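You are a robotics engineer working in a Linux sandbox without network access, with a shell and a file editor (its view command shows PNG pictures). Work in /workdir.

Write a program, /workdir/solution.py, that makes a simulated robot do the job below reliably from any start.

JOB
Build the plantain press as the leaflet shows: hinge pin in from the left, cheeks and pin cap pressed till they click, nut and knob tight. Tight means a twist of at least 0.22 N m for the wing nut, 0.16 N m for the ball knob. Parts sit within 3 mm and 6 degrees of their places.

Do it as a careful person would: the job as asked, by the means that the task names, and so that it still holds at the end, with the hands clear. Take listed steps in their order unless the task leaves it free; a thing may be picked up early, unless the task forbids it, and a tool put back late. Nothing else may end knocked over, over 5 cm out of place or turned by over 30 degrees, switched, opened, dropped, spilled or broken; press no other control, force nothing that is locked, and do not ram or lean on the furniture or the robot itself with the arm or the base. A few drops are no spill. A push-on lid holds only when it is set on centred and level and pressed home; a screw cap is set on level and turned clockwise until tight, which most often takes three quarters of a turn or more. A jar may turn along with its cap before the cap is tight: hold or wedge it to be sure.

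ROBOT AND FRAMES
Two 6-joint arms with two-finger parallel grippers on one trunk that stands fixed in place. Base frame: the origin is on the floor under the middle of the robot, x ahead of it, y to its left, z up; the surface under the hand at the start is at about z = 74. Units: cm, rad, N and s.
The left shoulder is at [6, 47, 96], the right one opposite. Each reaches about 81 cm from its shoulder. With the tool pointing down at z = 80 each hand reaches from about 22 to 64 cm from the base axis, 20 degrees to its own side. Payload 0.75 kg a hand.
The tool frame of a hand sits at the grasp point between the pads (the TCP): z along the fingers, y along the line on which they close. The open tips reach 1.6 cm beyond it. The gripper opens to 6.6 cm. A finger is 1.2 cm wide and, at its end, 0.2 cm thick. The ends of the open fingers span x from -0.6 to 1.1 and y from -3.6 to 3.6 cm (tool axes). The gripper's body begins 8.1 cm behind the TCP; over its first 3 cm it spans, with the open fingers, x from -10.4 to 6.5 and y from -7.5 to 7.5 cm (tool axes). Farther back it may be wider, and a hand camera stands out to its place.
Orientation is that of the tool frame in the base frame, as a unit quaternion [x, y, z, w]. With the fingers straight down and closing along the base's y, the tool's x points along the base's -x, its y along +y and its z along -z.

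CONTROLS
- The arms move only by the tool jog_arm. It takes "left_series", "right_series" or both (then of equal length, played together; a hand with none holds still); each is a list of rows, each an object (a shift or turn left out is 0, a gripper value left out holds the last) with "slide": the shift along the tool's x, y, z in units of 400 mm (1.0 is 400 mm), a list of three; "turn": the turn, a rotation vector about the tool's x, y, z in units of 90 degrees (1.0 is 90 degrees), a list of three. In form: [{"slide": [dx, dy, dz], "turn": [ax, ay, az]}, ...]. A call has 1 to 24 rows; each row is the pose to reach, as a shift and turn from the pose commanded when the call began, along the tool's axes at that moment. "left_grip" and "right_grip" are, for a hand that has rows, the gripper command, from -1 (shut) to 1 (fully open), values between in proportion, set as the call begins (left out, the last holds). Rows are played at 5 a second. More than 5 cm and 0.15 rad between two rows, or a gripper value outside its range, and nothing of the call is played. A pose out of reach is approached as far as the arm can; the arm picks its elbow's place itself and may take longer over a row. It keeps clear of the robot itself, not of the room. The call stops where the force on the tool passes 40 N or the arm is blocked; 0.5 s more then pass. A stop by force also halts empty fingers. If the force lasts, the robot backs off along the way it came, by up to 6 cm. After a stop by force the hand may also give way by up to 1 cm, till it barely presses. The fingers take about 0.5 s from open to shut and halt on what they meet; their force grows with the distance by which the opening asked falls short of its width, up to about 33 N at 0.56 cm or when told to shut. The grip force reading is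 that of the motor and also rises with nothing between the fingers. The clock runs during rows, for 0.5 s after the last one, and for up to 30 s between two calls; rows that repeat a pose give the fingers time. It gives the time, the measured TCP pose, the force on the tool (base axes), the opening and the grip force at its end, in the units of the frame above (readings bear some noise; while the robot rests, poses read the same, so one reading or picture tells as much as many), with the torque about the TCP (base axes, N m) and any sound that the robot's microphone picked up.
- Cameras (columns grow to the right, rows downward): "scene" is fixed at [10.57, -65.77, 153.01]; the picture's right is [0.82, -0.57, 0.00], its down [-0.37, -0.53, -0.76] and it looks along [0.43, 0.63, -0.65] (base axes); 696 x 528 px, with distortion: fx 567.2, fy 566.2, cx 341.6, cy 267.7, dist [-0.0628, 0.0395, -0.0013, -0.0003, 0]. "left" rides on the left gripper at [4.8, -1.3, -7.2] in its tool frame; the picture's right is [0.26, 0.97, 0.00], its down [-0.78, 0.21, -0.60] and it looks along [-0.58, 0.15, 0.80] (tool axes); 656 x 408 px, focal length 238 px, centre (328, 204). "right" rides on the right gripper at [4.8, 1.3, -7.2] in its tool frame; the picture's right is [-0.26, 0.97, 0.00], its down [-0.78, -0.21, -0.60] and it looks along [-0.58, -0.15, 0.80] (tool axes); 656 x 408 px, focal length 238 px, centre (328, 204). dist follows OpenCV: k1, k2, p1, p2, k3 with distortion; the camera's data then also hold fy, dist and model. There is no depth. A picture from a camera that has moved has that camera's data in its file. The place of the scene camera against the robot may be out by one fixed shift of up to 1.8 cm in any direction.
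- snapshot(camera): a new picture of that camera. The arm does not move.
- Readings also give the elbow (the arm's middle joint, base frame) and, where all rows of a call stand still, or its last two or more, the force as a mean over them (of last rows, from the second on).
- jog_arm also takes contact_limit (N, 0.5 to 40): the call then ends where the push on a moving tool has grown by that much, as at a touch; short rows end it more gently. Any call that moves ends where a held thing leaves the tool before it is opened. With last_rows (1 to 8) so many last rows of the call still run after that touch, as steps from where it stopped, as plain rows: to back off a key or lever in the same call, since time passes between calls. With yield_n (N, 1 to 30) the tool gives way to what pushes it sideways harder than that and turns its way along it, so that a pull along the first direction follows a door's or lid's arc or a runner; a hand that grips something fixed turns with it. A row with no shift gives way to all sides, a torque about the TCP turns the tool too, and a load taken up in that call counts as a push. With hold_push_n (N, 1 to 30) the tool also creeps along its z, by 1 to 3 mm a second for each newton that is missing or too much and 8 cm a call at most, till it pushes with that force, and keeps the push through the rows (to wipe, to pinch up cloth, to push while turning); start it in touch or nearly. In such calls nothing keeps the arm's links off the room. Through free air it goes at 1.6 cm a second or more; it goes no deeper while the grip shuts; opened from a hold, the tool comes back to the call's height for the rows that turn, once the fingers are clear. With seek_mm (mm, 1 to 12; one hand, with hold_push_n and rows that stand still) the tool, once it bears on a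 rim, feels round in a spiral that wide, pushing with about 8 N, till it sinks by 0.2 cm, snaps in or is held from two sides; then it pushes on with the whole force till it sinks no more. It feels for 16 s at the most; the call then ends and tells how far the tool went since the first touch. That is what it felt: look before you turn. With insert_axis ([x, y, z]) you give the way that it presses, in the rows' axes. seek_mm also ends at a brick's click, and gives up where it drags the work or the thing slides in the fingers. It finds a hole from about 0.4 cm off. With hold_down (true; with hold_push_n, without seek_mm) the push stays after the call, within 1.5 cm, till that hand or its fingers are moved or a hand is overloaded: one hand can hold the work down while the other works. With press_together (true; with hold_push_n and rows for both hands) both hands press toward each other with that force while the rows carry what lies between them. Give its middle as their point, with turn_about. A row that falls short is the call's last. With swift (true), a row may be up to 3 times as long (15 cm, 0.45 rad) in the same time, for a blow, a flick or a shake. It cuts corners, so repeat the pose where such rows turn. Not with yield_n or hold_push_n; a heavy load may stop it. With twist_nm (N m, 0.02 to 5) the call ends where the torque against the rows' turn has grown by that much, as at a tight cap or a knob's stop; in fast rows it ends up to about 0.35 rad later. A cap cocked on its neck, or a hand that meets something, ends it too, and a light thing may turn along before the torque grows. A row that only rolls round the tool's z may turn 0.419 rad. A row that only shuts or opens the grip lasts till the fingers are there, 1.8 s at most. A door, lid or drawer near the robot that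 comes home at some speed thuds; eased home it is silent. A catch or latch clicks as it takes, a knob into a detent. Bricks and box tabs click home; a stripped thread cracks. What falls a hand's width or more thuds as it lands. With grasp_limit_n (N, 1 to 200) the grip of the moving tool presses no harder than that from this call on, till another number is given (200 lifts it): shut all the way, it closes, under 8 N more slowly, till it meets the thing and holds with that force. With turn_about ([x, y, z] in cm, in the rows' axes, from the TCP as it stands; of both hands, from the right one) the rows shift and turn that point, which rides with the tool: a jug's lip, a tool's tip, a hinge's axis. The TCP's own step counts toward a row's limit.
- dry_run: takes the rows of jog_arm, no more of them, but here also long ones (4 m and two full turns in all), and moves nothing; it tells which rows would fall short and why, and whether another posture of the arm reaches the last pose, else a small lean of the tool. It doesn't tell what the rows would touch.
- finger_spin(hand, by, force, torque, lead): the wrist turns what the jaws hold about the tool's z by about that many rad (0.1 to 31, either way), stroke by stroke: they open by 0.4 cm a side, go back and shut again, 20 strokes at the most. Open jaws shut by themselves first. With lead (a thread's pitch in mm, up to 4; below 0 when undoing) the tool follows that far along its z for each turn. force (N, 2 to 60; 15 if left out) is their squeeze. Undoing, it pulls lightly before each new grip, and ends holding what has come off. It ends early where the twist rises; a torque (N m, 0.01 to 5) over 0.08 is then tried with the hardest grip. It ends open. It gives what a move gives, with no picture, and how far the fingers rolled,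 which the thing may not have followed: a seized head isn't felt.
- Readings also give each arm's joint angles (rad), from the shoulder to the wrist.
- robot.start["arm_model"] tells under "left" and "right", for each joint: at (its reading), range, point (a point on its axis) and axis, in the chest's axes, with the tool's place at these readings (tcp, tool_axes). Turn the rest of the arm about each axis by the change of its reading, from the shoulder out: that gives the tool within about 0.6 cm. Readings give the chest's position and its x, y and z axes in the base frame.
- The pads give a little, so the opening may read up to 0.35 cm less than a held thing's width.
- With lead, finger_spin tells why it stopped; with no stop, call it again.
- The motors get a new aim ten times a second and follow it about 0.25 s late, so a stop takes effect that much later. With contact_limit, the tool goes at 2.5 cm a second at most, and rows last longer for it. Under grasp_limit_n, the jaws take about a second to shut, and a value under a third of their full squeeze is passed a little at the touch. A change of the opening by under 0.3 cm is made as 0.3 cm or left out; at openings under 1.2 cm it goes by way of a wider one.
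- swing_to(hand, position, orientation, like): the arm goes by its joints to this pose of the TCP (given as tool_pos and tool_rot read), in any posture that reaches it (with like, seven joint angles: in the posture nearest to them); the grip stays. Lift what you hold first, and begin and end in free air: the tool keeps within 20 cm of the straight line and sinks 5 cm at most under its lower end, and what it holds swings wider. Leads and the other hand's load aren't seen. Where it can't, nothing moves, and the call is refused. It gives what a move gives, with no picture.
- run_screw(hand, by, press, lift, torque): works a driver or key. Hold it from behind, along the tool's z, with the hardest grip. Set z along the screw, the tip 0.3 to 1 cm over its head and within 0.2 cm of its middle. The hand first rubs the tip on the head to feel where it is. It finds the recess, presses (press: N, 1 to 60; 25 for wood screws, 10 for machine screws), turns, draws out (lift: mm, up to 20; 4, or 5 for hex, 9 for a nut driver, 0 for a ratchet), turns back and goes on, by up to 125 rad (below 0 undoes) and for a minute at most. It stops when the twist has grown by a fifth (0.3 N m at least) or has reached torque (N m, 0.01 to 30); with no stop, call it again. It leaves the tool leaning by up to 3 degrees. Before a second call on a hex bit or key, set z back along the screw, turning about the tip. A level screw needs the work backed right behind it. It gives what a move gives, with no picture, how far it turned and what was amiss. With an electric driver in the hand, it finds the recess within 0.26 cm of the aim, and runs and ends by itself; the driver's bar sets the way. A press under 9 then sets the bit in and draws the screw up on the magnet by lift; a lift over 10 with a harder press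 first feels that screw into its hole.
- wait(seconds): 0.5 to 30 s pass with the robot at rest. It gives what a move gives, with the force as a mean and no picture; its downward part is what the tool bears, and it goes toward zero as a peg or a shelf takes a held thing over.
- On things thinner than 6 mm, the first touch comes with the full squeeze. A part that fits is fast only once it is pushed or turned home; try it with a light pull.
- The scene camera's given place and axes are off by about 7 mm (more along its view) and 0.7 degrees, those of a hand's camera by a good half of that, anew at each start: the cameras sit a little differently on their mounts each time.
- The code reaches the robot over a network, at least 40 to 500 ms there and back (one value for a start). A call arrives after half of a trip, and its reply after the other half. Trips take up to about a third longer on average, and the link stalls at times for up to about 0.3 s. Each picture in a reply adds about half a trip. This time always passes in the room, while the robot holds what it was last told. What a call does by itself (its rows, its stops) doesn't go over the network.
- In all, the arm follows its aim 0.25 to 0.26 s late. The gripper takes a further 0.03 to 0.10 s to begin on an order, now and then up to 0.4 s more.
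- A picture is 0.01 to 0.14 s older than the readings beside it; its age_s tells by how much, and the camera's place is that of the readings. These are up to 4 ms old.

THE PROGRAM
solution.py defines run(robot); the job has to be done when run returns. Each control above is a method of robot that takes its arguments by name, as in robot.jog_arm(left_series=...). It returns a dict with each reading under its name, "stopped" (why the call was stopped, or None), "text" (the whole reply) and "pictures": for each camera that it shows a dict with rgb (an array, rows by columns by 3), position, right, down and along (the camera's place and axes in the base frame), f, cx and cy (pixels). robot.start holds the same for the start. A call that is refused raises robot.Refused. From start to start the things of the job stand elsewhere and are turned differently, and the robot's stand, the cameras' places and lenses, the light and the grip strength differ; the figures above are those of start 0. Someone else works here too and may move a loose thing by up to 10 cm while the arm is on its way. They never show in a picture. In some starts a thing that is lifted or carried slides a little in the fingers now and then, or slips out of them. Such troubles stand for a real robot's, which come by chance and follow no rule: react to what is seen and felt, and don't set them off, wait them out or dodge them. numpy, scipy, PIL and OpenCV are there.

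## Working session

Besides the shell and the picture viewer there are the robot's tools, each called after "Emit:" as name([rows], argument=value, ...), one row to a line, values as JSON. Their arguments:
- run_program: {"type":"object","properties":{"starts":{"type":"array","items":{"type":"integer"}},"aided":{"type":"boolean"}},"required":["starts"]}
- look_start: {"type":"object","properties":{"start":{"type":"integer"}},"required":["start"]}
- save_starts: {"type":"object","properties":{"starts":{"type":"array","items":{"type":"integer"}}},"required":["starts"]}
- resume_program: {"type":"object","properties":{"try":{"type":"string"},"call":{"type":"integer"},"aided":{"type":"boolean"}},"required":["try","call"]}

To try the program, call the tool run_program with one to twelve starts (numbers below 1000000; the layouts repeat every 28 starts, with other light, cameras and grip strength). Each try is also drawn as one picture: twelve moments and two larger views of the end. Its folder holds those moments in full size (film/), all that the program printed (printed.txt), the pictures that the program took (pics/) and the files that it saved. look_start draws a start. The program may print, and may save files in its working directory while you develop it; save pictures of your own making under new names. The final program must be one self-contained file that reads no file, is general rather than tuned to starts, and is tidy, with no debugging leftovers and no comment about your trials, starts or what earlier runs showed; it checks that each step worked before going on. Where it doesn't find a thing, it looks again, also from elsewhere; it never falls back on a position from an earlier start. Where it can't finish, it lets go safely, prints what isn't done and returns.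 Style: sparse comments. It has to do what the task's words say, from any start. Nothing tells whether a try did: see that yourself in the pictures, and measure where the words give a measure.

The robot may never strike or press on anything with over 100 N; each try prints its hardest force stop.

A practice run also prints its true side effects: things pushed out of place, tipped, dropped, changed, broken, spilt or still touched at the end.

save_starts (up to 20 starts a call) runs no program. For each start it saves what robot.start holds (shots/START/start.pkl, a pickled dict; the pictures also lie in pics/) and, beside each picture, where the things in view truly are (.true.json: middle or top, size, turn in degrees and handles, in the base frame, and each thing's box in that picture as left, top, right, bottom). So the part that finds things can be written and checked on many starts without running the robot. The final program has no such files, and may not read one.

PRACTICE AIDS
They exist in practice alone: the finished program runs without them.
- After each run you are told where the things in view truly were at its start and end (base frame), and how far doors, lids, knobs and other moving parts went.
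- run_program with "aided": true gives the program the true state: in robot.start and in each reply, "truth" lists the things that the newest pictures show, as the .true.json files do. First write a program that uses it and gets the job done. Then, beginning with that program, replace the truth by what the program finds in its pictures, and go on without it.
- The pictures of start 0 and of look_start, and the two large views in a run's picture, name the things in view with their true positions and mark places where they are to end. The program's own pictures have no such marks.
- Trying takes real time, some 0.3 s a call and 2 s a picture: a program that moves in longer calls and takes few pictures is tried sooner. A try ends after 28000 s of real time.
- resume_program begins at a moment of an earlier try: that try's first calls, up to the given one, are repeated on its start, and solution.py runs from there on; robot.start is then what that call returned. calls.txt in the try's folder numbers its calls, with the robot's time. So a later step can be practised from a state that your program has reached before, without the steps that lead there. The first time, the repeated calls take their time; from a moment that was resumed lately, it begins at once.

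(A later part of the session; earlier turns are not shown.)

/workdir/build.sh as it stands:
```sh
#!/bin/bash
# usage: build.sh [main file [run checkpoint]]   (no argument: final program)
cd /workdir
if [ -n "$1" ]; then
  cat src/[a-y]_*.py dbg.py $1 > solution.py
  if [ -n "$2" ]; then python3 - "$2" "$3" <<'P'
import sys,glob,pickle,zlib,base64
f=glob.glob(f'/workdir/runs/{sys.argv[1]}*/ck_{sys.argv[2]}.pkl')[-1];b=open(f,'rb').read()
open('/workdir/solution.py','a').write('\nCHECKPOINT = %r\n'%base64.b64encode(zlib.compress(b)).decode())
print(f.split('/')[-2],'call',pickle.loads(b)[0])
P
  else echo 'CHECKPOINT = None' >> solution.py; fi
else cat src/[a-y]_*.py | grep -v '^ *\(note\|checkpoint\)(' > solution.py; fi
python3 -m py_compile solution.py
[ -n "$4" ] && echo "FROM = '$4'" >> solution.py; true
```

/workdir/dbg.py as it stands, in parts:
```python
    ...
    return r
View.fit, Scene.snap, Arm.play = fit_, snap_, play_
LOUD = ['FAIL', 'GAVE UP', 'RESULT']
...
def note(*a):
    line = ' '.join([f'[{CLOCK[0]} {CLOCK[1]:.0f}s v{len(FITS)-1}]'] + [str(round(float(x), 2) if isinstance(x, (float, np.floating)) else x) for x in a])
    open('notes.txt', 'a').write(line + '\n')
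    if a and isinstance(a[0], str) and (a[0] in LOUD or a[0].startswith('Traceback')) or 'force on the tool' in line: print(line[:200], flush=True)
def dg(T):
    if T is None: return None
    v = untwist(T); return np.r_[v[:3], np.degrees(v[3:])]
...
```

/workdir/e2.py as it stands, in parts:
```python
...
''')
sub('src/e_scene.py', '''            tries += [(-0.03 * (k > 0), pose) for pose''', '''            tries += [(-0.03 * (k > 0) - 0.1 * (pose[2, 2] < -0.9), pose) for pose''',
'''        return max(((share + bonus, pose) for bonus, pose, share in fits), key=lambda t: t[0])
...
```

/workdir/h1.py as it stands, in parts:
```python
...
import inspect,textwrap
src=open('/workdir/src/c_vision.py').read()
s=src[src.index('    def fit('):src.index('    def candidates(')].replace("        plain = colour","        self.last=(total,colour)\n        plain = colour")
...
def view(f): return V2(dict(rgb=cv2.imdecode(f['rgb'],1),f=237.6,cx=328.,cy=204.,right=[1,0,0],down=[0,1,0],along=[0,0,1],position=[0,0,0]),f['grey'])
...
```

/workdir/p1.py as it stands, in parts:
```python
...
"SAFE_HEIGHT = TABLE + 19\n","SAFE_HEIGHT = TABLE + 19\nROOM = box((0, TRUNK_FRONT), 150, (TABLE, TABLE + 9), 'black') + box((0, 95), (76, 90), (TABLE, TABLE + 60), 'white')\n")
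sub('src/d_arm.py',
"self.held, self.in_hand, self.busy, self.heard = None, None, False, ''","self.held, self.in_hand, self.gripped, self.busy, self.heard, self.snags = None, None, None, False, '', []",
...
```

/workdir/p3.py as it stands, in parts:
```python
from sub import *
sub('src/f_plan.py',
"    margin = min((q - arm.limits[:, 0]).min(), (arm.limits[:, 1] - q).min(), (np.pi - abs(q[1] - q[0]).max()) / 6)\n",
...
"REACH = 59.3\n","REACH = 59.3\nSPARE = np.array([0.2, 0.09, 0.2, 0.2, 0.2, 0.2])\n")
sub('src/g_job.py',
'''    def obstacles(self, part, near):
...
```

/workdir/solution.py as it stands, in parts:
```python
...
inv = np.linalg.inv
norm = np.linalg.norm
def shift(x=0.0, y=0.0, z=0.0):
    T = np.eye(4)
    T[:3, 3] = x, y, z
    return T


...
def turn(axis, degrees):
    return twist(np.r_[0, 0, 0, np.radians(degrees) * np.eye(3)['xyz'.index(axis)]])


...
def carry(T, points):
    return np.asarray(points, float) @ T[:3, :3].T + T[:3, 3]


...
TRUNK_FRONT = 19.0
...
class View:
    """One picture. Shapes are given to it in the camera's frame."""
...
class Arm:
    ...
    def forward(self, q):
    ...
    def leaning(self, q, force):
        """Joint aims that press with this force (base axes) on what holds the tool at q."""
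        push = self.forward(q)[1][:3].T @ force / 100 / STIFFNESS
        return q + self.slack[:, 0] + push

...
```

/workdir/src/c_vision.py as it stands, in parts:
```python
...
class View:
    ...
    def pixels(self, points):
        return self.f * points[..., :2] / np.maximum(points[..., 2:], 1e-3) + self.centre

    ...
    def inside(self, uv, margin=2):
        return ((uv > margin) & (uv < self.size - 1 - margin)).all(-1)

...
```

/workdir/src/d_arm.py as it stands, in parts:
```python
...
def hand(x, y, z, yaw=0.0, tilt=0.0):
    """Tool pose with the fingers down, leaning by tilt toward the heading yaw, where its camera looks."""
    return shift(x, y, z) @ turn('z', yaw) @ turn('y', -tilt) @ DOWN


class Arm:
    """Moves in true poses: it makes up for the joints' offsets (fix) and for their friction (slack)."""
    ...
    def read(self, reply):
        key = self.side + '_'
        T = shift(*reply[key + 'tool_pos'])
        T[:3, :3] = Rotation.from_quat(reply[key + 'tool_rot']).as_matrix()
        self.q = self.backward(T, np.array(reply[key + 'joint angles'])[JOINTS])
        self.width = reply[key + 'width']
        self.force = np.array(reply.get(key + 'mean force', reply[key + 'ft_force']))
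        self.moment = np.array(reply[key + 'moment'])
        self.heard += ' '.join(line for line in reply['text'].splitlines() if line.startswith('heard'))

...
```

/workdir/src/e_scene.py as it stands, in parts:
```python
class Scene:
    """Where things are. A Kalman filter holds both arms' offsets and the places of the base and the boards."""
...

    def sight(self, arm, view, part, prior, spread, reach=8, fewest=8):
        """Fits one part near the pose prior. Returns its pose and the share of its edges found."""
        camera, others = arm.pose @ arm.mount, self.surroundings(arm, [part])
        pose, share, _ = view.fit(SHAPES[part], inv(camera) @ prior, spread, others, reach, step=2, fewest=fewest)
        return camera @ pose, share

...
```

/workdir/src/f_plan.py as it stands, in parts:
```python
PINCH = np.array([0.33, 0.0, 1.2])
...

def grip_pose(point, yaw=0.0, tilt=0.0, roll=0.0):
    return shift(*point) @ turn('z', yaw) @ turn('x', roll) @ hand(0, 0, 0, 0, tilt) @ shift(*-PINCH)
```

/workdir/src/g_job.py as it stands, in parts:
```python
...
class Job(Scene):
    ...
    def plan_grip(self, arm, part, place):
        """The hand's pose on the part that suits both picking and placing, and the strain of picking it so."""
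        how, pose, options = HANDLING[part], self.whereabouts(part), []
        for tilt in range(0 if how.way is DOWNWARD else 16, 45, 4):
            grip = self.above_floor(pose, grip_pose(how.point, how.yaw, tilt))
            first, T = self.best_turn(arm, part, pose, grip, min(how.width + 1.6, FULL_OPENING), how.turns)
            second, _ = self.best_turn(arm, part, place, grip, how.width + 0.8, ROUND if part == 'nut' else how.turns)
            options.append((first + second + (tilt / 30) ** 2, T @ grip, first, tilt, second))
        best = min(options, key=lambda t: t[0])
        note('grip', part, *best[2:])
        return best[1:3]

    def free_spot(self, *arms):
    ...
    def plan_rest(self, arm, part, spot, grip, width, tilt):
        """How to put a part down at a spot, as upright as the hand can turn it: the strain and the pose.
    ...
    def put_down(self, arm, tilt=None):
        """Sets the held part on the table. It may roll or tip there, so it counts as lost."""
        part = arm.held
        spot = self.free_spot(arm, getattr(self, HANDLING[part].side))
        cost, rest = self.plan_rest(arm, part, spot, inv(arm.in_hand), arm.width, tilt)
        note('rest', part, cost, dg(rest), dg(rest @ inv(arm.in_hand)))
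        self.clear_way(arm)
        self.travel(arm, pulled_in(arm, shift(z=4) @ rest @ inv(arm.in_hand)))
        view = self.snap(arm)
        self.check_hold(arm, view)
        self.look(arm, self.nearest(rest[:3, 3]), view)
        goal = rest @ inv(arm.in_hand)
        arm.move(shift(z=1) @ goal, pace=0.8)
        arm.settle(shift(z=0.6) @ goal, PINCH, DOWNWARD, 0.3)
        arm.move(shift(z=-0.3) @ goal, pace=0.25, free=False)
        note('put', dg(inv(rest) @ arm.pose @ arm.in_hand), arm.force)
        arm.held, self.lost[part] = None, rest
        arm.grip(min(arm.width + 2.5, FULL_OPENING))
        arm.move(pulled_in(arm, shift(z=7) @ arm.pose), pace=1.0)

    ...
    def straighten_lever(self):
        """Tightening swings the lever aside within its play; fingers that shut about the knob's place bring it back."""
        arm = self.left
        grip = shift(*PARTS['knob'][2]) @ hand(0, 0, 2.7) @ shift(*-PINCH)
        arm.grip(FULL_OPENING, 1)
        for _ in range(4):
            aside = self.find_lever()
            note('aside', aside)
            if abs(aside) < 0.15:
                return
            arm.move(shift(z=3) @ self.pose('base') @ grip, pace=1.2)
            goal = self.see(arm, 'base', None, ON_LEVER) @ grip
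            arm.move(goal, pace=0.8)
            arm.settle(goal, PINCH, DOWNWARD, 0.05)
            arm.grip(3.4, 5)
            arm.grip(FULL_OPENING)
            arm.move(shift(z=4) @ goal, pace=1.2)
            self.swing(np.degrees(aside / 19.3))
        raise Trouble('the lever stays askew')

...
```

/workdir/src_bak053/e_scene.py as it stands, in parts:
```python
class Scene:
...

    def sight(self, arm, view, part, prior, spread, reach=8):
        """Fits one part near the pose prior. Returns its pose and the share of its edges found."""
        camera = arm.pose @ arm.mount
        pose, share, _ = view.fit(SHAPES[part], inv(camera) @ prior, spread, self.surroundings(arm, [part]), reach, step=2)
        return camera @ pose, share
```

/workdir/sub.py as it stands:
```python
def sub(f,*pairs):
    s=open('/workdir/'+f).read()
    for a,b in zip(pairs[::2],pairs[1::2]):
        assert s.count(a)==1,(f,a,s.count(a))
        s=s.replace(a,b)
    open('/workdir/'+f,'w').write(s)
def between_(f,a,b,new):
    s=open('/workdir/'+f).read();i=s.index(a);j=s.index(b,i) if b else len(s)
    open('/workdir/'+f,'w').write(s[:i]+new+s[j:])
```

```bash
cd /workdir && python3 - <<'P'
from sub import *
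sub('src/d_arm.py',"        self.force = np.array(reply.get(key + 'mean force', reply[key + 'ft_force']))\n","")
sub('dbg.py',"View.fit, Scene.snap, Arm.play = fit_, snap_, play_","""_read = Arm.read
def read_(self, reply):
    _read(self, reply); self.force = np.array(reply.get(self.side + '_mean force', reply[self.side + '_ft_force']))
View.fit, Scene.snap, Arm.play, Arm.read = fit_, snap_, play_, read_""")
sub('src/f_plan.py',"def grip_pose(point, yaw=0.0, tilt=0.0, roll=0.0):\n    return shift(*point) @ turn('z', yaw) @ turn('x', roll) @ hand(0, 0, 0, 0, tilt) @ shift(*-PINCH)","def grip_pose(point, yaw=0.0, tilt=0.0):\n    return hand(*point, yaw, tilt) @ shift(*-PINCH)")
sub('src/e_scene.py',"spread, reach=8, fewest=8):","spread, reach=8):","step=2, fewest=fewest)","step=2)")
sub('src/g_job.py',"cost, rest = self.plan_rest(arm, part, spot, inv(arm.in_hand), arm.width, tilt)","rest = self.plan_rest(arm, part, spot, inv(arm.in_hand), arm.width, tilt)[1]",
"note('rest', part, cost, dg(rest)","note('rest', part, dg(rest)",
"T @ grip, first, tilt, second))","T @ grip, first))","        return best[1:3]\n","        return best[1:]\n",
"hand(0, 0, 2.7) @ shift(*-PINCH)","grip_pose((0, 0, 2.7))")
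P
./build.sh && python3 lint.py && awk 'length>130' solution.py; sed -n '/def reach_screw/,/def fit/p' solution.py; sed -n '/def persist/,$p' solution.py
```

```text
undefined []
1768 lines; longest 134
        gain = np.minimum(cues[way % 16, first, v, u], cues[(way + 8) % 16, second, v, u]) / 255 - np.where(first == second, 0.1, 0.3)
        places = places[view.inside(view.pixels(carry(inv(scans[0].camera), places))) & (places[:, 0] > TRUNK_FRONT) & (reach < 71)]
            pull = along * min(17, 6.2 / norm(arm.forward(wall)[1][:3] @ (arm.leaning(wall, along) - arm.leaning(wall, 0 * along))))
            return max(9 - gap, 0) ** 2 + 0.1 * abs(point[1]) + max(0.3 * (norm((point - a.points[1])[:2]) - 38) for a in arms) ** 2
    def reach_screw(self, part):
        """Brings the open fingers about the nut or the knob. Returns their grip, its seat, and its height over that."""
        arm, how = self.left, HANDLING[part]
        self.clear_way(arm)
        grip = shift(z=how.point[2] - 0.1) @ hand(0, 0, 0, how.yaw) @ shift(z=-PINCH[2])
        pose = self.pose('base') @ self.sits[part][1]
        grip = self.best_turn(arm, part, pose, grip, SPIN_OPENING, how.turns)[1] @ grip
        arm.grip(SPIN_OPENING, 1)
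        self.travel(arm, shift(z=8) @ pose @ grip)
        for height in (3.5, 0):
            pose, sits = self.find(arm, part), self.sits[part][1]
            above = max((sits - self.seat_of(part))[2, 3], 0)
            seat = pose @ inv(sits) @ shift(*sits[:3, 3] + above * DOWNWARD) @ turn('z', heading(sits))
            arm.move(shift(z=above + height) @ seat @ grip, pace=0.8)
        arm.settle(shift(z=above) @ seat @ grip, (0, 0, PINCH[2]), DOWNWARD, 0.09)
        return grip, seat, above

    def leave_screw(self, part, grip, above=0):
        arm = self.left
        arm.play([arm.q + arm.slack[:, 0]] * 2)
        turned = heading(inv(self.pose('base')) @ arm.pose @ inv(grip))
        self.sits[part] = 'base', self.seat_of(part) @ shift(z=above) @ turn('z', turned)
        arm.grip(SPIN_OPENING)
        arm.move(shift(z=4.5) @ arm.pose, pace=1.2)
        self.find_lever()
        self.find(arm, part)

    def screw_down(self, part):
        """Spins a part that sits on its stud, half a turn to each grip, and tightens it in ever smaller steps."""
        arm, torque = self.left, TORQUES[part]
        grip, seat, above = self.reach_screw(part)
        lowest = arm.joints(seat @ grip, arm.q)
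        rise = arm.joints(shift(z=1) @ seat @ grip, lowest) - lowest
        lead, drags, excess = 0.6 * np.eye(6)[1] * arm.slack[1, 1], [0.1], 0

        def roll(degrees, wait, lift=0, **options):
            wanted = lowest + rise * max(above, 0)
            aims = np.r_[(wanted + arm.slack[:, 0] + lead)[:5], arm.q[5]]
            if lift:
                aims[1] += lift / arm.swings(PINCH)[2, 1] - arm.slack[1, 1] - lead[1]
            arm.roll(aims, degrees, wait, **options)
            return wanted - arm.q

        arm.grip(0)
        for _ in range(200):
            step = np.clip(45 * (torque - excess), 2.5, 15) if excess > 0.1 else 20 if above < 0.22 else 60
            if np.degrees(arm.q[5]) - step < -155:
                lead = np.clip(lead + 0.6 * roll(-180, 2, **arm.opening(SPIN_OPENING)), -arm.slack[:, 1], arm.slack[:, 1])
                roll(0, 3, **arm.opening(0))
            before = arm.q[5]
            # Drawn up by the nut, the punch meets the lever before its stem can wedge there.
            lift = 0.25 * (part == 'nut' and step < 60)
            roll(step, 3 if lift else 1, lift)
            above -= PITCH * (before - arm.q[5]) / (2 * np.pi)
            slipped = arm.width < HANDLING[part].width - 0.5
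            excess = 0 if slipped else arm.moment[2] - np.median(drags)
            if slipped or excess >= torque or above < -3 * PITCH:
                break
            if excess <= 0.1:
                drags.append(arm.moment[2])
        self.leave_screw(part, grip, max(above, 0) * (excess < torque))
        if excess < torque or (self.sits[part][1] - self.seat_of(part))[2, 3] > 0.25:
            raise Trouble(f'the {part} is not tight')

    def slacken_nut(self):
        arm = self.left
        grip = self.reach_screw('nut')[0]
        if arm.q[5] > 0.9:
            arm.roll(arm.q + arm.slack[:, 0], 180, 1)
        arm.grip(0)
        for _ in range(6):
            arm.roll(arm.q + arm.slack[:, 0], -20, 1)
        self.leave_screw('nut', grip)

    def find_lever(self):
        """Looks along the lever from over its free end; returns how far that end is off the middle."""
        arm = self.left
        self.travel(arm, self.pose('base') @ hand(-9, 0, 19, 0, 0))
        self.find(arm, 'lever')
        return (self.seat_of('knob') - shift(*PARTS['knob'][2]))[1, 3]

    def swing(self, degrees):
        """Notes that the lever has turned within the hinge's play, with all that sits on it."""
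        about = shift(8.5) @ turn('z', degrees) @ shift(-8.5)
        self.sits.update({part: ('base', about @ self.sits[part][1]) for part in self.home.intersection(ON_LEVER)})

    def nut_turned(self, arm):
        """How far the nut has turned on the lever since it was last seen."""
        view, before = self.snap(arm), self.whereabouts('lever')
        lever, share = self.sight(arm, view, 'lever', before, spreads((0.2, 0.3, 0.1), (0.5, 0.5, 4)), 28)
        if share < 0.6:
            return 0
        seat = lever @ inv(before) @ self.whereabouts('nut')
        self.swing(heading(inv(before) @ lever))
        nut, share = self.sight(arm, view, 'nut', seat, spreads((0.1, 0.1, 0.05), (0.3, 0.3, 5)), 12)
        turned = heading(inv(seat) @ nut) * (share > 0.25)
        self.sits['nut'] = 'base', self.sits['nut'][1] @ turn('z', turned)
        return turned

    def turn_punch(self):
        """Pinches the punch by its disc and turns it back; the nut's wings show how far it has come."""
        arm, before = self.left, self.twisted
        grip = shift(*PARTS['punch'][2]) @ hand(0, 0, 1.75, -12) @ shift(*-FINGERTIP)
        arm.grip(FULL_OPENING, 1)
        self.travel(arm, shift(z=9) @ self.pose('base') @ grip)
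        for height in (4, 0):
            goal = self.see(arm, 'base', None, ON_LEVER) @ grip
            arm.move(shift(z=height) @ goal, pace=0.8)
            self.nut_turned(arm)
        arm.settle(goal, FINGERTIP, DOWNWARD, 0.08)
        arm.grip(0, 5)
        self.nut_turned(arm)
        for _ in range(8):
            if self.twisted > 1.5:
                arm.roll(arm.q + arm.slack[:, 0], -5, 1)
                self.twisted -= self.nut_turned(arm)
        arm.grip(FULL_OPENING)
        arm.move(shift(z=7) @ goal, pace=1.2)
        return before - self.twisted

    def square_punch(self):
        """The nut twists the punch to the end of its play. If it is wedged there, it is freed with the nut slack."""
        for _ in range(4):
            if self.wedged:
                self.slacken_nut()
                self.twisted = PUNCH_PLAY
                self.turn_punch()
                self.screw_down('nut')
                self.twisted, self.wedged = PUNCH_PLAY, False
            while self.twisted > 2.5 and not self.wedged:
                self.wedged = self.turn_punch() < 1.3 and self.twisted > 2.5

    def straighten_lever(self):
        """Tightening swings the lever aside within its play; fingers that shut about the knob's place bring it back."""
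        arm = self.left
        grip = shift(*PARTS['knob'][2]) @ grip_pose((0, 0, 2.7))
        arm.grip(FULL_OPENING, 1)
        for _ in range(4):
            aside = self.find_lever()
            if abs(aside) < 0.15:
                return
            arm.move(shift(z=3) @ self.pose('base') @ grip, pace=1.2)
            goal = self.see(arm, 'base', None, ON_LEVER) @ grip
            arm.move(goal, pace=0.8)
            arm.settle(goal, PINCH, DOWNWARD, 0.05)
            arm.grip(3.4, 5)
            arm.grip(FULL_OPENING)
            arm.move(shift(z=4) @ goal, pace=1.2)
            self.swing(np.degrees(aside / 19.3))
        raise Trouble('the lever stays askew')

    def fit(self, part):
    def persist(self, step, part=None):
        for attempt in range(6):
            try:
                if attempt:
                    self.regroup(attempt % 2 == 0)
                step(*[part] if part else [])
                return True
            except (Trouble, ValueError, LookupError, self.robot.Refused) as trouble:
                print(f'Trouble: {trouble}')
                if isinstance(trouble, Lost) and trouble.part not in self.home:
                    self.sits.pop(trouble.part, None)
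                    self.lost[trouble.part] = trouble.pose
        return False

    def steps(self):
        *fits, knob = [(part, self.fit, part) for part in PARTS]
        return [('finding the things', self.survey, None), ('drawing the base near', self.draw_base_near, None), *fits,
                ('squaring the punch', self.square_punch, None), knob,
                ('straightening the lever', self.straighten_lever, None), ('clearing the hands', self.withdraw, None)]


def run(robot):
    job = Job(robot)
    steps = job.steps()
    while steps and job.persist(*steps[0][1:]):
        steps.pop(0)
    if steps:
        job.persist(job.empty_hands)
        print('Not done:', ', '.join(name for name, _, _ in steps))
    else:
        print('Not done: squaring the punch' if job.wedged else 'The press is built.')
```

```bash
cd /workdir && python3 - <<'P'
from sub import *
sub('src/c_vision.py',"""        gain = np.minimum(cues[way % 16, first, v, u], cues[(way + 8) % 16, second, v, u]) / 255 - np.where(first == second, 0.1, 0.3)
""","""        match = np.minimum(cues[way % 16, first, v, u], cues[(way + 8) % 16, second, v, u]) / 255
        gain = match - np.where(first == second, 0.1, 0.3)
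""")
sub('src/e_scene.py',"""        places = places[view.inside(view.pixels(carry(inv(scans[0].camera), places))) & (places[:, 0] > TRUNK_FRONT) & (reach < 71)]
""","""        seen = view.inside(view.pixels(carry(inv(scans[0].camera), places)))
        places = places[seen & (places[:, 0] > TRUNK_FRONT) & (reach < 71)]
""")
sub('src/g_job.py',"""            pull = along * min(17, 6.2 / norm(arm.forward(wall)[1][:3] @ (arm.leaning(wall, along) - arm.leaning(wall, 0 * along))))
""","""            give = norm(arm.forward(wall)[1][:3] @ (arm.leaning(wall, along) - arm.leaning(wall, 0 * along)))
            pull = along * min(17, 6.2 / give)
""","""            return max(9 - gap, 0) ** 2 + 0.1 * abs(point[1]) + max(0.3 * (norm((point - a.points[1])[:2]) - 38) for a in arms) ** 2
""","""            farthest = max(norm((point - arm.points[1])[:2]) for arm in arms)
            return max(9 - gap, 0) ** 2 + 0.1 * abs(point[1]) + (0.3 * (farthest - 38)) ** 2
""")
P
./build.sh && python3 lint.py && cp -r src src_bak080 && cp solution.py final_080.py
```

```text
undefined []
1772 lines; longest 130
```

Emit:
run_program(starts=[104,105,106,107,108,109,110,111,112,113,114,115])

```text
start 104: the program ran to its end; ended at 1192 s after 765 calls; force stops 0; side effects: none; picture: runs/080_start104/film.png
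truly, at the start (base frame, cm): press base middle [53.0, 8.6, 75.2], turned -83.0 degrees; lever stop middle [44.2, 38.6, 77.7], turned -69.0 degrees; cup mould middle [63.0, 33.1, 76.6], turned -69.0 degrees; punch middle [49.5, 27.8, 78.8], turned -69.0 degrees; press lever middle [50.8, -23.2, 78.1], turned -82.0 degrees; hinge pin middle [52.3, 38.4, 76.8], turned 21.0 degrees; thick washer middle [42.0, -15.9, 76.3], turned -82.0 degrees; hinge cheek middle [57.7, 46.6, 79.4], turned -69.0 degrees; hinge cheek middle [59.9, 41.0, 79.4], turned -69.0 degrees; pin cap middle [41.0, -9.4, 76.2], turned 9.0 degrees; wing nut middle [49.2, -9.8, 76.3], turned -82.0 degrees; ball knob middle [56.8, -10.2, 77.7], turned -82.0 degrees; lever board middle [50.1, -15.7, 75.4], turned -82.0 degrees; press board middle [53.9, 35.9, 75.4], turned -69.0 degrees
truly, at the end (base frame, cm): press base middle [37.2, 6.0, 75.2], turned -85.0 degrees; lever stop middle [31.7, 5.4, 77.5], turned -107.0 degrees; cup mould middle [38.2, 6.0, 77.1], turned -84.0 degrees; punch middle [38.3, 6.0, 80.6], turned -88.0 degrees; press lever middle [36.2, 5.8, 81.8], turned -85.0 degrees; hinge pin middle [45.7, 6.8, 80.9], turned -175.0 degrees; thick washer middle [38.2, 6.1, 82.3], turned -72.0 degrees; hinge cheek middle [45.4, 9.3, 79.0], turned -85.0 degrees; hinge cheek middle [45.9, 4.1, 79.0], turned -85.0 degrees; pin cap middle [46.1, 2.4, 80.9], turned 5.0 degrees; wing nut middle [38.3, 6.0, 83.6], turned 135.0 degrees; ball knob middle [26.6, 5.0, 84.6], turned -44.0 degrees; press board middle [53.8, 35.9, 75.4], turned -69.0 degrees; lever board middle [50.0, -15.7, 75.4], turned -82.0 degrees
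The press is built.

start 105: the program ran to its end; ended at 1478 s after 918 calls; force stops 0; side effects: none; picture: runs/080_start105/film.png
truly, at the start (base frame, cm): press base middle [61.2, 11.7, 75.2], turned -87.0 degrees; lever stop middle [45.6, 42.5, 77.7], turned -89.0 degrees; cup mould middle [61.3, 30.9, 76.6], turned -89.0 degrees; punch middle [46.9, 30.5, 78.8], turned -89.0 degrees; press lever middle [50.0, -18.3, 78.1], turned -81.0 degrees; hinge pin middle [53.1, 39.6, 76.8], turned 1.0 degrees; thick washer middle [41.2, -11.1, 76.3], turned -81.0 degrees; hinge cheek middle [61.0, 45.4, 79.4], turned -89.0 degrees; hinge cheek middle [61.1, 39.4, 79.4], turned -89.0 degrees; pin cap middle [40.2, -4.6, 76.2], turned 9.0 degrees; wing nut middle [48.3, -4.9, 76.3], turned -81.0 degrees; ball knob middle [56.0, -5.3, 77.7], turned -81.0 degrees; lever board middle [49.3, -10.8, 75.4], turned -81.0 degrees; press board middle [53.7, 36.7, 75.4], turned -89.0 degrees
truly, at the end (base frame, cm): press base middle [36.8, 7.9, 75.2], turned -89.0 degrees; lever stop middle [31.3, 7.8, 77.5], turned -149.0 degrees; cup mould middle [37.7, 7.8, 77.1], turned -102.0 degrees; punch middle [37.9, 7.9, 80.6], turned 180.0 degrees; press lever middle [35.7, 7.9, 81.8], turned -89.0 degrees; hinge pin middle [45.3, 8.1, 80.9], turned -179.0 degrees; thick washer middle [37.9, 7.9, 82.3], turned -74.0 degrees; hinge cheek middle [45.2, 10.7, 79.0], turned -89.0 degrees; hinge cheek middle [45.3, 5.5, 79.0], turned -89.0 degrees; pin cap middle [45.4, 3.7, 80.9], turned 1.0 degrees; wing nut middle [37.9, 7.9, 83.6], turned 151.0 degrees; ball knob middle [26.1, 7.7, 84.6], turned -72.0 degrees; press board middle [53.4, 36.7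, 75.4], turned -88.0 degrees; lever board middle [49.2, -11.0, 75.4], turned -81.0 degrees
The press is built.

start 106: the program ran to its end; ended at 1559 s after 769 calls; force stops 0; side effects: none; picture: runs/080_start106/film.png
truly, at the start (base frame, cm): press base middle [58.8, 9.0, 75.2], turned -87.0 degrees; lever stop middle [45.2, 39.4, 77.7], turned -83.0 degrees; cup mould middle [62.1, 29.4, 76.6], turned -83.0 degrees; punch middle [47.7, 27.6, 78.8], turned -83.0 degrees; press lever middle [51.6, -22.2, 78.1], turned -95.0 degrees; hinge pin middle [53.0, 37.2, 76.8], turned 7.0 degrees; thick washer middle [44.7, -13.1, 76.3], turned -95.0 degrees; hinge cheek middle [60.3, 43.8, 79.4], turned -83.0 degrees; hinge cheek middle [61.0, 37.8, 79.4], turned -83.0 degrees; pin cap middle [45.2, -6.7, 76.2], turned -4.0 degrees; wing nut middle [53.1, -8.8, 76.3], turned -95.0 degrees; ball knob middle [60.4, -10.9, 77.7], turned -95.0 degrees; lever board middle [52.6, -14.8, 75.4], turned -95.0 degrees; press board middle [53.9, 34.4, 75.4], turned -83.0 degrees
truly, at the end (base frame, cm): press base middle [36.2, 6.0, 75.2], turned -89.0 degrees; lever stop middle [30.7, 5.9, 77.5], turned -128.0 degrees; cup mould middle [37.2, 5.9, 77.1], turned -102.0 degrees; punch middle [37.2, 6.0, 80.6], turned 179.0 degrees; press lever middle [35.1, 5.9, 81.8], turned -89.0 degrees; hinge pin middle [44.7, 6.3, 80.9], turned -179.0 degrees; thick washer middle [37.2, 5.9, 82.3], turned -75.0 degrees; hinge cheek middle [44.7, 8.8, 79.0], turned -89.0 degrees; hinge cheek middle [44.8, 3.6, 79.0], turned -89.0 degrees; pin cap middle [44.8, 1.9, 80.9], turned 1.0 degrees; wing nut middle [37.2, 6.0, 83.6], turned 154.0 degrees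; ball knob middle [25.4, 5.7, 84.6], turned -71.0 degrees; press board middle [53.8, 34.4, 75.4], turned -83.0 degrees; lever board middle [52.5, -14.9, 75.4], turned -95.0 degrees
The press is built.

start 107: the program ran to its end; ended at 1140 s after 707 calls; force stops 0; side effects: none; picture: runs/080_start107/film.png
truly, at the start (base frame, cm): press base middle [58.7, 9.8, 75.2], turned -80.0 degrees; lever stop middle [40.9, 38.1, 77.7], turned -83.0 degrees; cup mould middle [57.7, 28.1, 76.6], turned -83.0 degrees; punch middle [43.3, 26.3, 78.8], turned -83.0 degrees; press lever middle [56.4, -21.6, 78.1], turned -93.0 degrees; hinge pin middle [48.6, 36.0, 76.8], turned 7.0 degrees; thick washer middle [49.2, -12.7, 76.3], turned -93.0 degrees; hinge cheek middle [55.9, 42.5, 79.4], turned -83.0 degrees; hinge cheek middle [56.7, 36.5, 79.4], turned -83.0 degrees; pin cap middle [49.6, -6.2, 76.2], turned -3.0 degrees; wing nut middle [57.5, -8.1, 76.3], turned -93.0 degrees; ball knob middle [64.9, -10.0, 77.7], turned -93.0 degrees; press board middle [49.5, 33.2, 75.4], turned -83.0 degrees; lever board middle [57.2, -14.1, 75.4], turned -93.0 degrees
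truly, at the end (base frame, cm): press base middle [36.3, 6.8, 75.2], turned -83.0 degrees; lever stop middle [30.9, 6.1, 77.5], turned -123.0 degrees; cup mould middle [37.3, 6.8, 77.1], turned -80.0 degrees; punch middle [37.4, 6.9, 80.6], turned -175.0 degrees; press lever middle [35.3, 6.6, 81.8], turned -83.0 degrees; hinge pin middle [44.8, 8.0, 81.0], turned -172.0 degrees; thick washer middle [37.4, 6.9, 82.3], turned -65.0 degrees; hinge cheek middle [44.4, 10.4, 79.0], turned -82.0 degrees; hinge cheek middle [45.1, 5.3, 79.0], turned -82.0 degrees; pin cap middle [45.3, 3.7, 81.0], turned 7.0 degrees; wing nut middle [37.4, 6.9, 83.6], turned 155.0 degrees; ball knob middle [25.7, 5.4, 84.6], turned -45.0 degrees; press board middle [49.4, 33.2, 75.4], turned -83.0 degrees; lever board middle [56.8, -14.3, 75.4], turned -93.0 degrees
The press is built.

start 108: the program ran to its end; ended at 1151 s after 721 calls; force stops 0; side effects: none; picture: runs/080_start108/film.png
truly, at the start (base frame, cm): press base middle [58.6, 8.8, 75.2], turned -99.0 degrees; lever stop middle [49.0, 39.7, 77.7], turned -73.0 degrees; cup mould middle [67.3, 32.6, 76.6], turned -73.0 degrees; punch middle [53.4, 28.5, 78.8], turned -73.0 degrees; press lever middle [52.9, -20.8, 78.1], turned -90.0 degrees; hinge pin middle [57.0, 38.8, 76.8], turned 17.0 degrees; thick washer middle [45.2, -12.3, 76.3], turned -90.0 degrees; hinge cheek middle [63.1, 46.5, 79.4], turned -73.0 degrees; hinge cheek middle [64.9, 40.8, 79.4], turned -73.0 degrees; pin cap middle [45.2, -5.8, 76.2], turned 0.0 degrees; wing nut middle [53.3, -7.3, 76.3], turned -90.0 degrees; ball knob middle [60.8, -8.8, 77.7], turned -90.0 degrees; lever board middle [53.2, -13.3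, 75.4], turned -90.0 degrees; press board middle [58.4, 36.2, 75.4], turned -73.0 degrees
truly, at the end (base frame, cm): press base middle [35.8, 8.0, 75.2], turned -99.0 degrees; lever stop middle [30.4, 8.8, 77.5], turned -119.0 degrees; cup mould middle [36.7, 7.7, 77.1], turned -124.0 degrees; punch middle [36.9, 7.8, 80.6], turned -101.0 degrees; press lever middle [34.8, 8.1, 81.8], turned -99.0 degrees; hinge pin middle [44.2, 6.7, 80.9], turned -9.0 degrees; thick washer middle [36.9, 7.8, 82.3], turned -65.0 degrees; hinge cheek middle [44.6, 9.2, 79.0], turned -99.0 degrees; hinge cheek middle [43.8, 4.1, 79.0], turned -99.0 degrees; pin cap middle [43.5, 2.3, 80.9], turned -9.0 degrees; wing nut middle [36.9, 7.8, 83.6], turned 165.0 degrees; ball knob middle [25.2, 9.6, 84.6], turned -60.0 degrees; press board middle [58.2, 36.2, 75.4], turned -73.0 degrees; lever board middle [53.2, -13.3, 75.4], turned -90.0 degrees
The press is built.

start 109: the program ran to its end; ended at 1105 s after 688 calls; force stops 0; side effects: none; picture: runs/080_start109/film.png
truly, at the start (base frame, cm): press base middle [58.1, 10.6, 75.2], turned -93.0 degrees; lever stop middle [39.4, 40.2, 77.7], turned -95.0 degrees; cup mould middle [53.8, 26.9, 76.6], turned -95.0 degrees; punch middle [39.3, 28.1, 78.8], turned -95.0 degrees; press lever middle [45.3, -22.7, 78.1], turned -105.0 degrees; hinge pin middle [46.5, 36.4, 76.8], turned -5.0 degrees; thick washer middle [40.1, -12.5, 76.3], turned -105.0 degrees; hinge cheek middle [55.0, 41.3, 79.4], turned -95.0 degrees; hinge cheek middle [54.5, 35.3, 79.4], turned -95.0 degrees; pin cap middle [41.8, -6.3, 76.2], turned -15.0 degrees; wing nut middle [49.1, -9.8, 76.3], turned -105.0 degrees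; ball knob middle [56.0, -13.2, 77.7], turned -105.0 degrees; press board middle [46.8, 33.5, 75.4], turned -95.0 degrees; lever board middle [47.6, -15.6, 75.4], turned -105.0 degrees
truly, at the end (base frame, cm): press base middle [36.9, 8.3, 75.2], turned -91.0 degrees; cup mould middle [37.9, 8.2, 77.1], turned -90.0 degrees; punch middle [38.0, 8.3, 80.6], turned 177.0 degrees; press lever middle [35.8, 8.3, 81.8], turned -91.0 degrees; hinge pin middle [45.4, 8.3, 80.9], turned 180.0 degrees; thick washer middle [38.0, 8.2, 82.3], turned -114.0 degrees; hinge cheek middle [45.4, 10.8, 79.0], turned -90.0 degrees; hinge cheek middle [45.3, 5.6, 79.0], turned -91.0 degrees; pin cap middle [45.3, 3.9, 80.9], turned 0.0 degrees; wing nut middle [38.0, 8.3, 83.6], turned 145.0 degrees; ball knob middle [26.2, 8.4, 84.6], turned -53.0 degrees; press board middle [46.7, 33.5, 75.4], turned -95.0 degrees; lever board middle [47.6, -15.6, 75.4], turned -105.0 degrees
The press is built.

start 110: the program ran to its end; ended at 1410 s after 845 calls; force stops 0; side effects: none; picture: runs/080_start110/film.png
truly, at the start (base frame, cm): press base middle [58.6, 12.1, 75.2], turned -90.0 degrees; lever stop middle [39.4, 40.7, 77.7], turned -86.0 degrees; cup mould middle [55.6, 29.8, 76.6], turned -86.0 degrees; punch middle [41.2, 28.8, 78.8], turned -86.0 degrees; press lever middle [48.6, -20.6, 78.1], turned -66.0 degrees; hinge pin middle [47.0, 38.1, 76.8], turned 4.0 degrees; thick washer middle [38.2, -15.9, 76.3], turned -66.0 degrees; hinge cheek middle [54.6, 44.3, 79.4], turned -86.0 degrees; hinge cheek middle [55.1, 38.3, 79.4], turned -86.0 degrees; pin cap middle [35.5, -10.0, 76.2], turned 24.0 degrees; wing nut middle [43.5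, -8.1, 76.3], turned -66.0 degrees; ball knob middle [51.0, -6.5, 77.7], turned -66.0 degrees; press board middle [47.7, 35.3, 75.4], turned -86.0 degrees; lever board middle [45.9, -13.6, 75.4], turned -66.0 degrees
truly, at the end (base frame, cm): press base middle [36.8, 8.7, 75.2], turned -91.0 degrees; lever stop middle [31.4, 8.8, 77.5], turned -131.0 degrees; cup mould middle [37.8, 8.6, 77.1], turned -90.0 degrees; punch middle [37.9, 8.6, 80.6], turned 177.0 degrees; press lever middle [35.8, 8.7, 81.8], turned -91.0 degrees; hinge pin middle [45.3, 8.6, 80.9], turned -1.0 degrees; thick washer middle [37.9, 8.6, 82.3], turned -75.0 degrees; hinge cheek middle [45.4, 11.2, 79.0], turned -91.0 degrees; hinge cheek middle [45.3, 6.0, 79.0], turned -91.0 degrees; pin cap middle [45.3, 4.2, 80.9], turned -1.0 degrees; wing nut middle [37.9, 8.6, 83.6], turned 171.0 degrees; ball knob middle [26.1, 8.8, 84.6], turned -31.0 degrees; press board middle [47.7, 35.3, 75.4], turned -86.0 degrees; lever board middle [45.8, -13.7, 75.4], turned -66.0 degrees
Trouble: the right cheek does not go all the way in
Trouble: the punch is not where it was
Trouble: the pin has left the fingers
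The press is built.

start 111: the program ran to its end; ended at 1122 s after 721 calls; force stops 0; side effects: none; picture: runs/080_start111/film.png
truly, at the start (base frame, cm): press base middle [57.3, 8.3, 75.2], turned -88.0 degrees; lever stop middle [38.5, 40.4, 77.7], turned -102.0 degrees; cup mould middle [51.3, 25.5, 76.6], turned -102.0 degrees; punch middle [37.1, 28.5, 78.8], turned -102.0 degrees; press lever middle [51.0, -23.7, 78.1], turned -104.0 degrees; hinge pin middle [45.2, 35.9, 76.8], turned -12.0 degrees; thick washer middle [45.5, -13.6, 76.3], turned -104.0 degrees; hinge cheek middle [54.2, 39.7, 79.4], turned -102.0 degrees; hinge cheek middle [53.0, 33.9, 79.4], turned -102.0 degrees; pin cap middle [47.0, -7.3, 76.2], turned -13.0 degrees; wing nut middle [54.5, -10.6, 76.3], turned -104.0 degrees; ball knob middle [61.4, -13.9, 77.7], turned -104.0 degrees; press board middle [45.1, 32.9, 75.4], turned -102.0 degrees; lever board middle [53.1, -16.5, 75.4], turned -104.0 degrees
truly, at the end (base frame, cm): press base middle [36.7, 6.2, 75.2], turned -90.0 degrees; lever stop middle [31.2, 6.1, 77.5], turned -149.0 degrees; cup mould middle [37.7, 6.1, 77.1], turned -91.0 degrees; punch middle [37.8, 6.2, 80.6], turned 178.0 degrees; press lever middle [35.7, 6.2, 81.8], turned -90.0 degrees; hinge pin middle [45.2, 6.3, 80.9], turned 180.0 degrees; thick washer middle [37.9, 6.2, 82.3], turned -93.0 degrees; hinge cheek middle [45.2, 8.8, 79.0], turned -90.0 degrees; hinge cheek middle [45.2, 3.6, 79.0], turned -90.0 degrees; pin cap middle [45.2, 1.9, 80.9], turned 0.0 degrees; wing nut middle [37.8, 6.2, 83.6], turned 171.0 degrees; ball knob middle [26.0, 6.2, 84.6], turned -72.0 degrees; press board middle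 [45.0, 33.0, 75.4], turned -101.0 degrees; lever board middle [52.9, -16.6, 75.4], turned -103.0 degrees
The press is built.

start 112: the program ran to its end; ended at 1079 s after 686 calls; force stops 0; side effects: none; picture: runs/080_start112/film.png
truly, at the start (base frame, cm): press base middle [58.1, 11.1, 75.2], turned -87.0 degrees; lever stop middle [44.3, 41.8, 77.7], turned -89.0 degrees; cup mould middle [60.1, 30.2, 76.6], turned -89.0 degrees; punch middle [45.6, 29.9, 78.8], turned -89.0 degrees; press lever middle [48.5, -17.2, 78.1], turned -92.0 degrees; hinge pin middle [51.8, 38.9, 76.8], turned 1.0 degrees; thick washer middle [41.1, -8.4, 76.3], turned -92.0 degrees; hinge cheek middle [59.8, 44.7, 79.4], turned -89.0 degrees; hinge cheek middle [59.9, 38.7, 79.4], turned -89.0 degrees; pin cap middle [41.3, -1.9, 76.2], turned -2.0 degrees; wing nut middle [49.3, -3.7, 76.3], turned -92.0 degrees; ball knob middle [56.7, -5.4, 77.7], turned -92.0 degrees; lever board middle [49.1, -9.7, 75.4], turned -92.0 degrees; press board middle [52.5, 36.0, 75.4], turned -89.0 degrees
truly, at the end (base frame, cm): press base middle [34.7, 10.1, 75.2], turned -90.0 degrees; lever stop middle [29.3, 10.1, 77.5], turned -143.0 degrees; cup mould middle [35.7, 10.1, 77.1], turned -108.0 degrees; punch middle [35.7, 10.1, 80.6], turned 178.0 degrees; press lever middle [33.6, 10.1, 81.8], turned -90.0 degrees; hinge pin middle [43.2, 10.2, 80.9], turned -180.0 degrees; thick washer middle [35.7, 10.1, 82.3], turned -72.0 degrees; hinge cheek middle [43.2, 12.8, 79.0], turned -90.0 degrees; hinge cheek middle [43.3, 7.6, 79.0], turned -90.0 degrees; pin cap middle [43.2, 5.8, 80.9], turned 0.0 degrees; wing nut middle [35.7, 10.1, 83.6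], turned 168.0 degrees; ball knob middle [23.9, 10.0, 84.6], turned -52.0 degrees; press board middle [52.3, 36.0, 75.4], turned -89.0 degrees; lever board middle [49.0, -9.7, 75.4], turned -92.0 degrees
The press is built.

start 113: the program ran to its end; ended at 1141 s after 698 calls; force stops 0; side effects: none; picture: runs/080_start113/film.png
truly, at the start (base frame, cm): press base middle [55.8, 9.7, 75.2], turned -88.0 degrees; lever stop middle [45.8, 40.8, 77.7], turned -77.0 degrees; cup mould middle [63.6, 32.6, 76.6], turned -77.0 degrees; punch middle [49.5, 29.3, 78.8], turned -77.0 degrees; press lever middle [53.6, -23.8, 78.1], turned -103.0 degrees; hinge pin middle [53.8, 39.4, 76.8], turned 13.0 degrees; thick washer middle [48.1, -13.8, 76.3], turned -103.0 degrees; hinge cheek middle [60.3, 46.7, 79.4], turned -77.0 degrees; hinge cheek middle [61.7, 40.9, 79.4], turned -77.0 degrees; pin cap middle [49.6, -7.4, 76.2], turned -13.0 degrees; wing nut middle [57.0, -10.7, 76.3], turned -103.0 degrees; ball knob middle [64.0, -13.9, 77.7], turned -103.0 degrees; lever board middle [55.7, -16.5, 75.4], turned -103.0 degrees; press board middle [54.9, 36.7, 75.4], turned -77.0 degrees
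truly, at the end (base frame, cm): press base middle [37.2, 7.5, 75.2], turned -88.0 degrees; lever stop middle [31.7, 7.3, 77.5], turned -128.0 degrees; cup mould middle [38.2, 7.5, 77.1], turned -108.0 degrees; punch middle [38.3, 7.5, 80.6], turned 178.0 degrees; press lever middle [36.2, 7.4, 81.8], turned -88.0 degrees; hinge pin middle [45.7, 7.9, 80.9], turned -178.0 degrees; thick washer middle [38.3, 7.5, 82.3], turned -84.0 degrees; hinge cheek middle [45.6, 10.5, 79.0], turned -88.0 degrees; hinge cheek middle [45.8, 5.3, 79.0], turned -88.0 degrees; pin cap middle [45.9, 3.6, 80.9], turned 2.0 degrees; wing nut middle [38.3, 7.5, 83.6], turned 150.0 degrees; ball knob middle [26.5, 7.1, 84.6], turned -69.0 degrees; press board middle [54.7, 36.7, 75.4], turned -77.0 degrees; lever board middle [55.7, -16.6, 75.4], turned -103.0 degrees
The press is built.

start 114: the program ran to its end; ended at 1303 s after 717 calls; force stops 1, the hardest at 44 N; side effects: none; picture: runs/080_start114/film.png
truly, at the start (base frame, cm): press base middle [54.3, 10.0, 75.2], turned -97.0 degrees; lever stop middle [51.1, 44.0, 77.7], turned -110.0 degrees; cup mould middle [61.7, 27.4, 76.6], turned -110.0 degrees; punch middle [48.0, 32.3, 78.8], turned -110.0 degrees; press lever middle [58.7, -22.5, 78.1], turned -89.0 degrees; hinge pin middle [57.1, 38.5, 76.8], turned -20.0 degrees; thick washer middle [51.0, -14.1, 76.3], turned -89.0 degrees; hinge cheek middle [66.6, 41.1, 79.4], turned -110.0 degrees; hinge cheek middle [64.5, 35.4, 79.4], turned -110.0 degrees; pin cap middle [50.9, -7.6, 76.2], turned 1.0 degrees; wing nut middle [58.9, -9.0, 76.3], turned -89.0 degrees; ball knob middle [66.4, -10.4, 77.7], turned -89.0 degrees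; press board middle [56.6, 35.6, 75.4], turned -110.0 degrees; lever board middle [59.0, -15.0, 75.4], turned -89.0 degrees
truly, at the end (base frame, cm): press base middle [38.6, 6.6, 75.2], turned -97.0 degrees; lever stop middle [33.1, 7.2, 77.5], turned -154.0 degrees; cup mould middle [39.5, 6.4, 77.1], turned -135.0 degrees; punch middle [39.6, 6.5, 80.6], turned -102.0 degrees; press lever middle [37.5, 6.7, 81.8], turned -98.0 degrees; hinge pin middle [47.0, 5.6, 80.9], turned -7.0 degrees; thick washer middle [39.7, 6.4, 82.3], turned -84.0 degrees; hinge cheek middle [47.3, 8.1, 79.0], turned -97.0 degrees; hinge cheek middle [46.7, 2.9, 79.0], turned -97.0 degrees; pin cap middle [46.5, 1.3, 80.9], turned -7.0 degrees; wing nut middle [39.7, 6.5, 83.6], turned 117.0 degrees; ball knob middle [28.0, 8.1, 84.6], turned -80.0 degrees; press board middle [56.2, 35.7, 75.4], turned -109.0 degrees; lever board middle [58.8, -15.1, 75.4], turned -89.0 degrees
Trouble: the right cheek has not clicked
The press is built.

start 115: the program ran to its end; ended at 1623 s after 935 calls; force stops 0; side effects: none; picture: runs/080_start115/film.png
truly, at the start (base frame, cm): press base middle [51.7, 8.9, 75.2], turned -89.0 degrees; lever stop middle [56.1, 37.3, 77.7], turned -72.0 degrees; cup mould middle [74.5, 30.6, 76.6], turned -72.0 degrees; punch middle [60.7, 26.2, 78.8], turned -72.0 degrees; press lever middle [55.4, -22.5, 78.1], turned -69.0 degrees; hinge pin middle [64.1, 36.6, 76.8], turned 18.0 degrees; thick washer middle [45.3, -17.3, 76.3], turned -69.0 degrees; hinge cheek middle [70.1, 44.4, 79.4], turned -72.0 degrees; hinge cheek middle [71.9, 38.7, 79.4], turned -72.0 degrees; pin cap middle [42.9, -11.2, 76.2],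 turned 21.0 degrees; wing nut middle [51.0, -9.8, 76.3], turned -69.0 degrees; ball knob middle [58.5, -8.5, 77.7], turned -69.0 degrees; lever board middle [53.1, -15.4, 75.4], turned -69.0 degrees
truly, at the end (base frame, cm): press base middle [35.9, 6.2, 75.2], turned -90.0 degrees; lever stop middle [30.4, 6.2, 77.5], turned -130.0 degrees; cup mould middle [36.8, 6.1, 77.1], turned -123.0 degrees; punch middle [37.0, 6.1, 80.6], turned 178.0 degrees; press lever middle [34.9, 6.1, 81.8], turned -90.0 degrees; hinge pin middle [44.4, 6.3, 80.9], turned 180.0 degrees; thick washer middle [37.0, 6.1, 82.3], turned -52.0 degrees; hinge cheek middle [44.4, 8.8, 79.0], turned -90.0 degrees; hinge cheek middle [44.4, 3.6, 79.0], turned -90.0 degrees; pin cap middle [44.4, 1.9, 80.9], turned 0.0 degrees; wing nut middle [37.0, 6.1, 83.6], turned 149.0 degrees; ball knob middle [25.2, 6.1, 84.6], turned -52.0 degrees; lever board middle [53.1, -15.4, 75.4], turned -69.0 degrees; press board middle [65.1, 34.1, 75.4], turned -72.0 degrees
The press is built.
```

```bash
cd /workdir; ls runs/080_start114; cat runs/080_start114/printed.txt | head; for s in 104 105 106 114 115 110; do echo -n "$s: "; awk '{printf "%s", substr($4,1,2)=="sn" ? "S" : substr($4,1,2)=="sw" ? "W" : "."}' runs/080_start$s/calls.txt | sed 's/\.\{12,\}/[long]/g' | tail -c 420; echo; done; grep -n "swing_to" runs/080_start114/calls.txt
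```

```text
calls.txt
film
film.png
pics
printed.txt
solution.py
Trouble: the right cheek has not clicked
The press is built.
104: ..S.S..S...S.S....S.S.S.S..S.S..S....S..S.S.........S..S.S.S...S.....S.S....S..S.S.S..S.S.....S.S.S.......S.S.S.S...S.S.S.S...S.S.S.S.......S.S..S...S.S....S.S.S.S.S.S..S.S.S.S..S...S....S...S.S....S.S.S.S..S.S.....S...S....S........S.S......S.S.S.S.......S.S..S..S.S....S.S.S.S..S.S..S.....S.S[long]SS..S.SS.S..S.S.S.S.S.S.S.S.S....S.SS.S..S.S.S.S.S.S.S.S.S......S.S.....S..S.S.S...S.S..S....S.S[long]SS..S.S........S..
105: .S..S...S.S.....S.S.S.S...S.S......S.S.S.S..S...S......S...S.S.....S.S.S.S.....S.S.....S......S.S...S.S.S.S.....S.S..S..S.S......S.S.S.S....S.S..S.....S.S[long]SS..S.SS.S.S.S.S.S.S.S.S.S.S....S.S[long]SS..S.SS.S..S.S.S....S.S[long]SS..S.SS.S..S.S.S.S.S.S.S.S.S....S.S[long]SS..S.SS.S...S.S.S.S.S.S....S.S[long]SS..S.SS.S..S.S.S.S.S.S.S.S.S....S.SS.S..S.S.S.S.S......S.S...S..S.S.S......S.S..S....S.S[long]SS..S.S.....S..
106: ..S.S...S..S.S.S......S.S..S....S...S.S....S..S.S.S...S.....S.S.......S..S.S.S..S.S.......S.S.......S.S..S...S.S....S.S.S.S...S.S..S.S.....S.S..S...S...S...S.S....S.S.S.S.S.S.....S......S.S...S.S.S.S..S.S..S..S.S....S.S.S.S...S.S..S.....S.S[long]SS..S.SS.S..S.S.S.S.S.S.S.S.S.....S.S[long]SS..S.SS.S.S.S.S.S.S.S.S.S.S....S.S[long]SS..S.SS.S.S.S.S.S.S.S.S.S.S......S.S...S..S.S.S....S.S..S....S.S[long]SS..S.S.........S..
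114: .S..S.S.S.......S.S..S.S.........S.S....S..S.S.S.......S.S..S...S.S....S..S.S.S..S.S..S...S.S...S.S.S.S..S.S..S...S...S.S.....S..S.S.S...S.....S.S....S..S.S.S.......S.S..S.S.......S.S.S..S...S.S...S..S.S.S...S.S...S.S....S.S..S...S...S...S.S...S.S.S.S.S.S.....S......S.S...S.S.S.S..S.S..S...S.S...S..S.S.S...S.S..S.....S.S[long]SS..S.SS.S..S.S.S.S.S.S.S.S.S......S.S...S..S.S.S...S.S..S....S.S[long]SS..S.S...........S..
115: S..S.S.S.......S.S.S.S....S.S..S...S...S...S.S....S.S.S.S...S.S.....S...S...S........S.S.....S.S.S.S....S.S..S...S.S.....S..S.S.S.......S.S..S.....S.S[long]SS..S.SS.S.S.S.S.S.S.S.S.S.S....S.S[long]SS..S.SS.S..S.S.S....S.S[long]SS..S.SS.S....S.S.S.S.S.S.S.S.S....S.S[long]SS..S.SS.S.S.S.S.S.S....S.S[long]SS..S.SS.S...S.S.S.S.S.S.S.S.S....S.SS.S..S.S.S.S......S.S...S..S.S.S.......S.S.S..S....S.S[long]SS..S.S.........S..
110: ..S.SWW....S....S....S....S.S...S..S.S.S.S.S..S....S..S.S....S..S.S.S...S.....S.S....S..S.S.S.......S.S.......S.S.......S.S..S...S.S.....S.WWW.....S....S....S....S.S....S...S.S.S.S.S..S.S..S.S..S...S....S...S.S....S.S.S.S.......S.S.....S.....S.S...S.S.S.S..S.S..S...S.S.....S.S.S.S.S.S..S.....S.S[long]SS..S.SS.S.......S.S.S.S.S.S.S.S.S....S.SS.S......S.S.S.S......S.S...S.S.S.S.......S.S..S....S.S[long]SS..S.S......S..
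1:1 0.9 s swing_to
8:8 11.2 s swing_to
82:82 149.7 s swing_to
84:84 152.4 s swing_to
85:85 153.4 s swing_to
```

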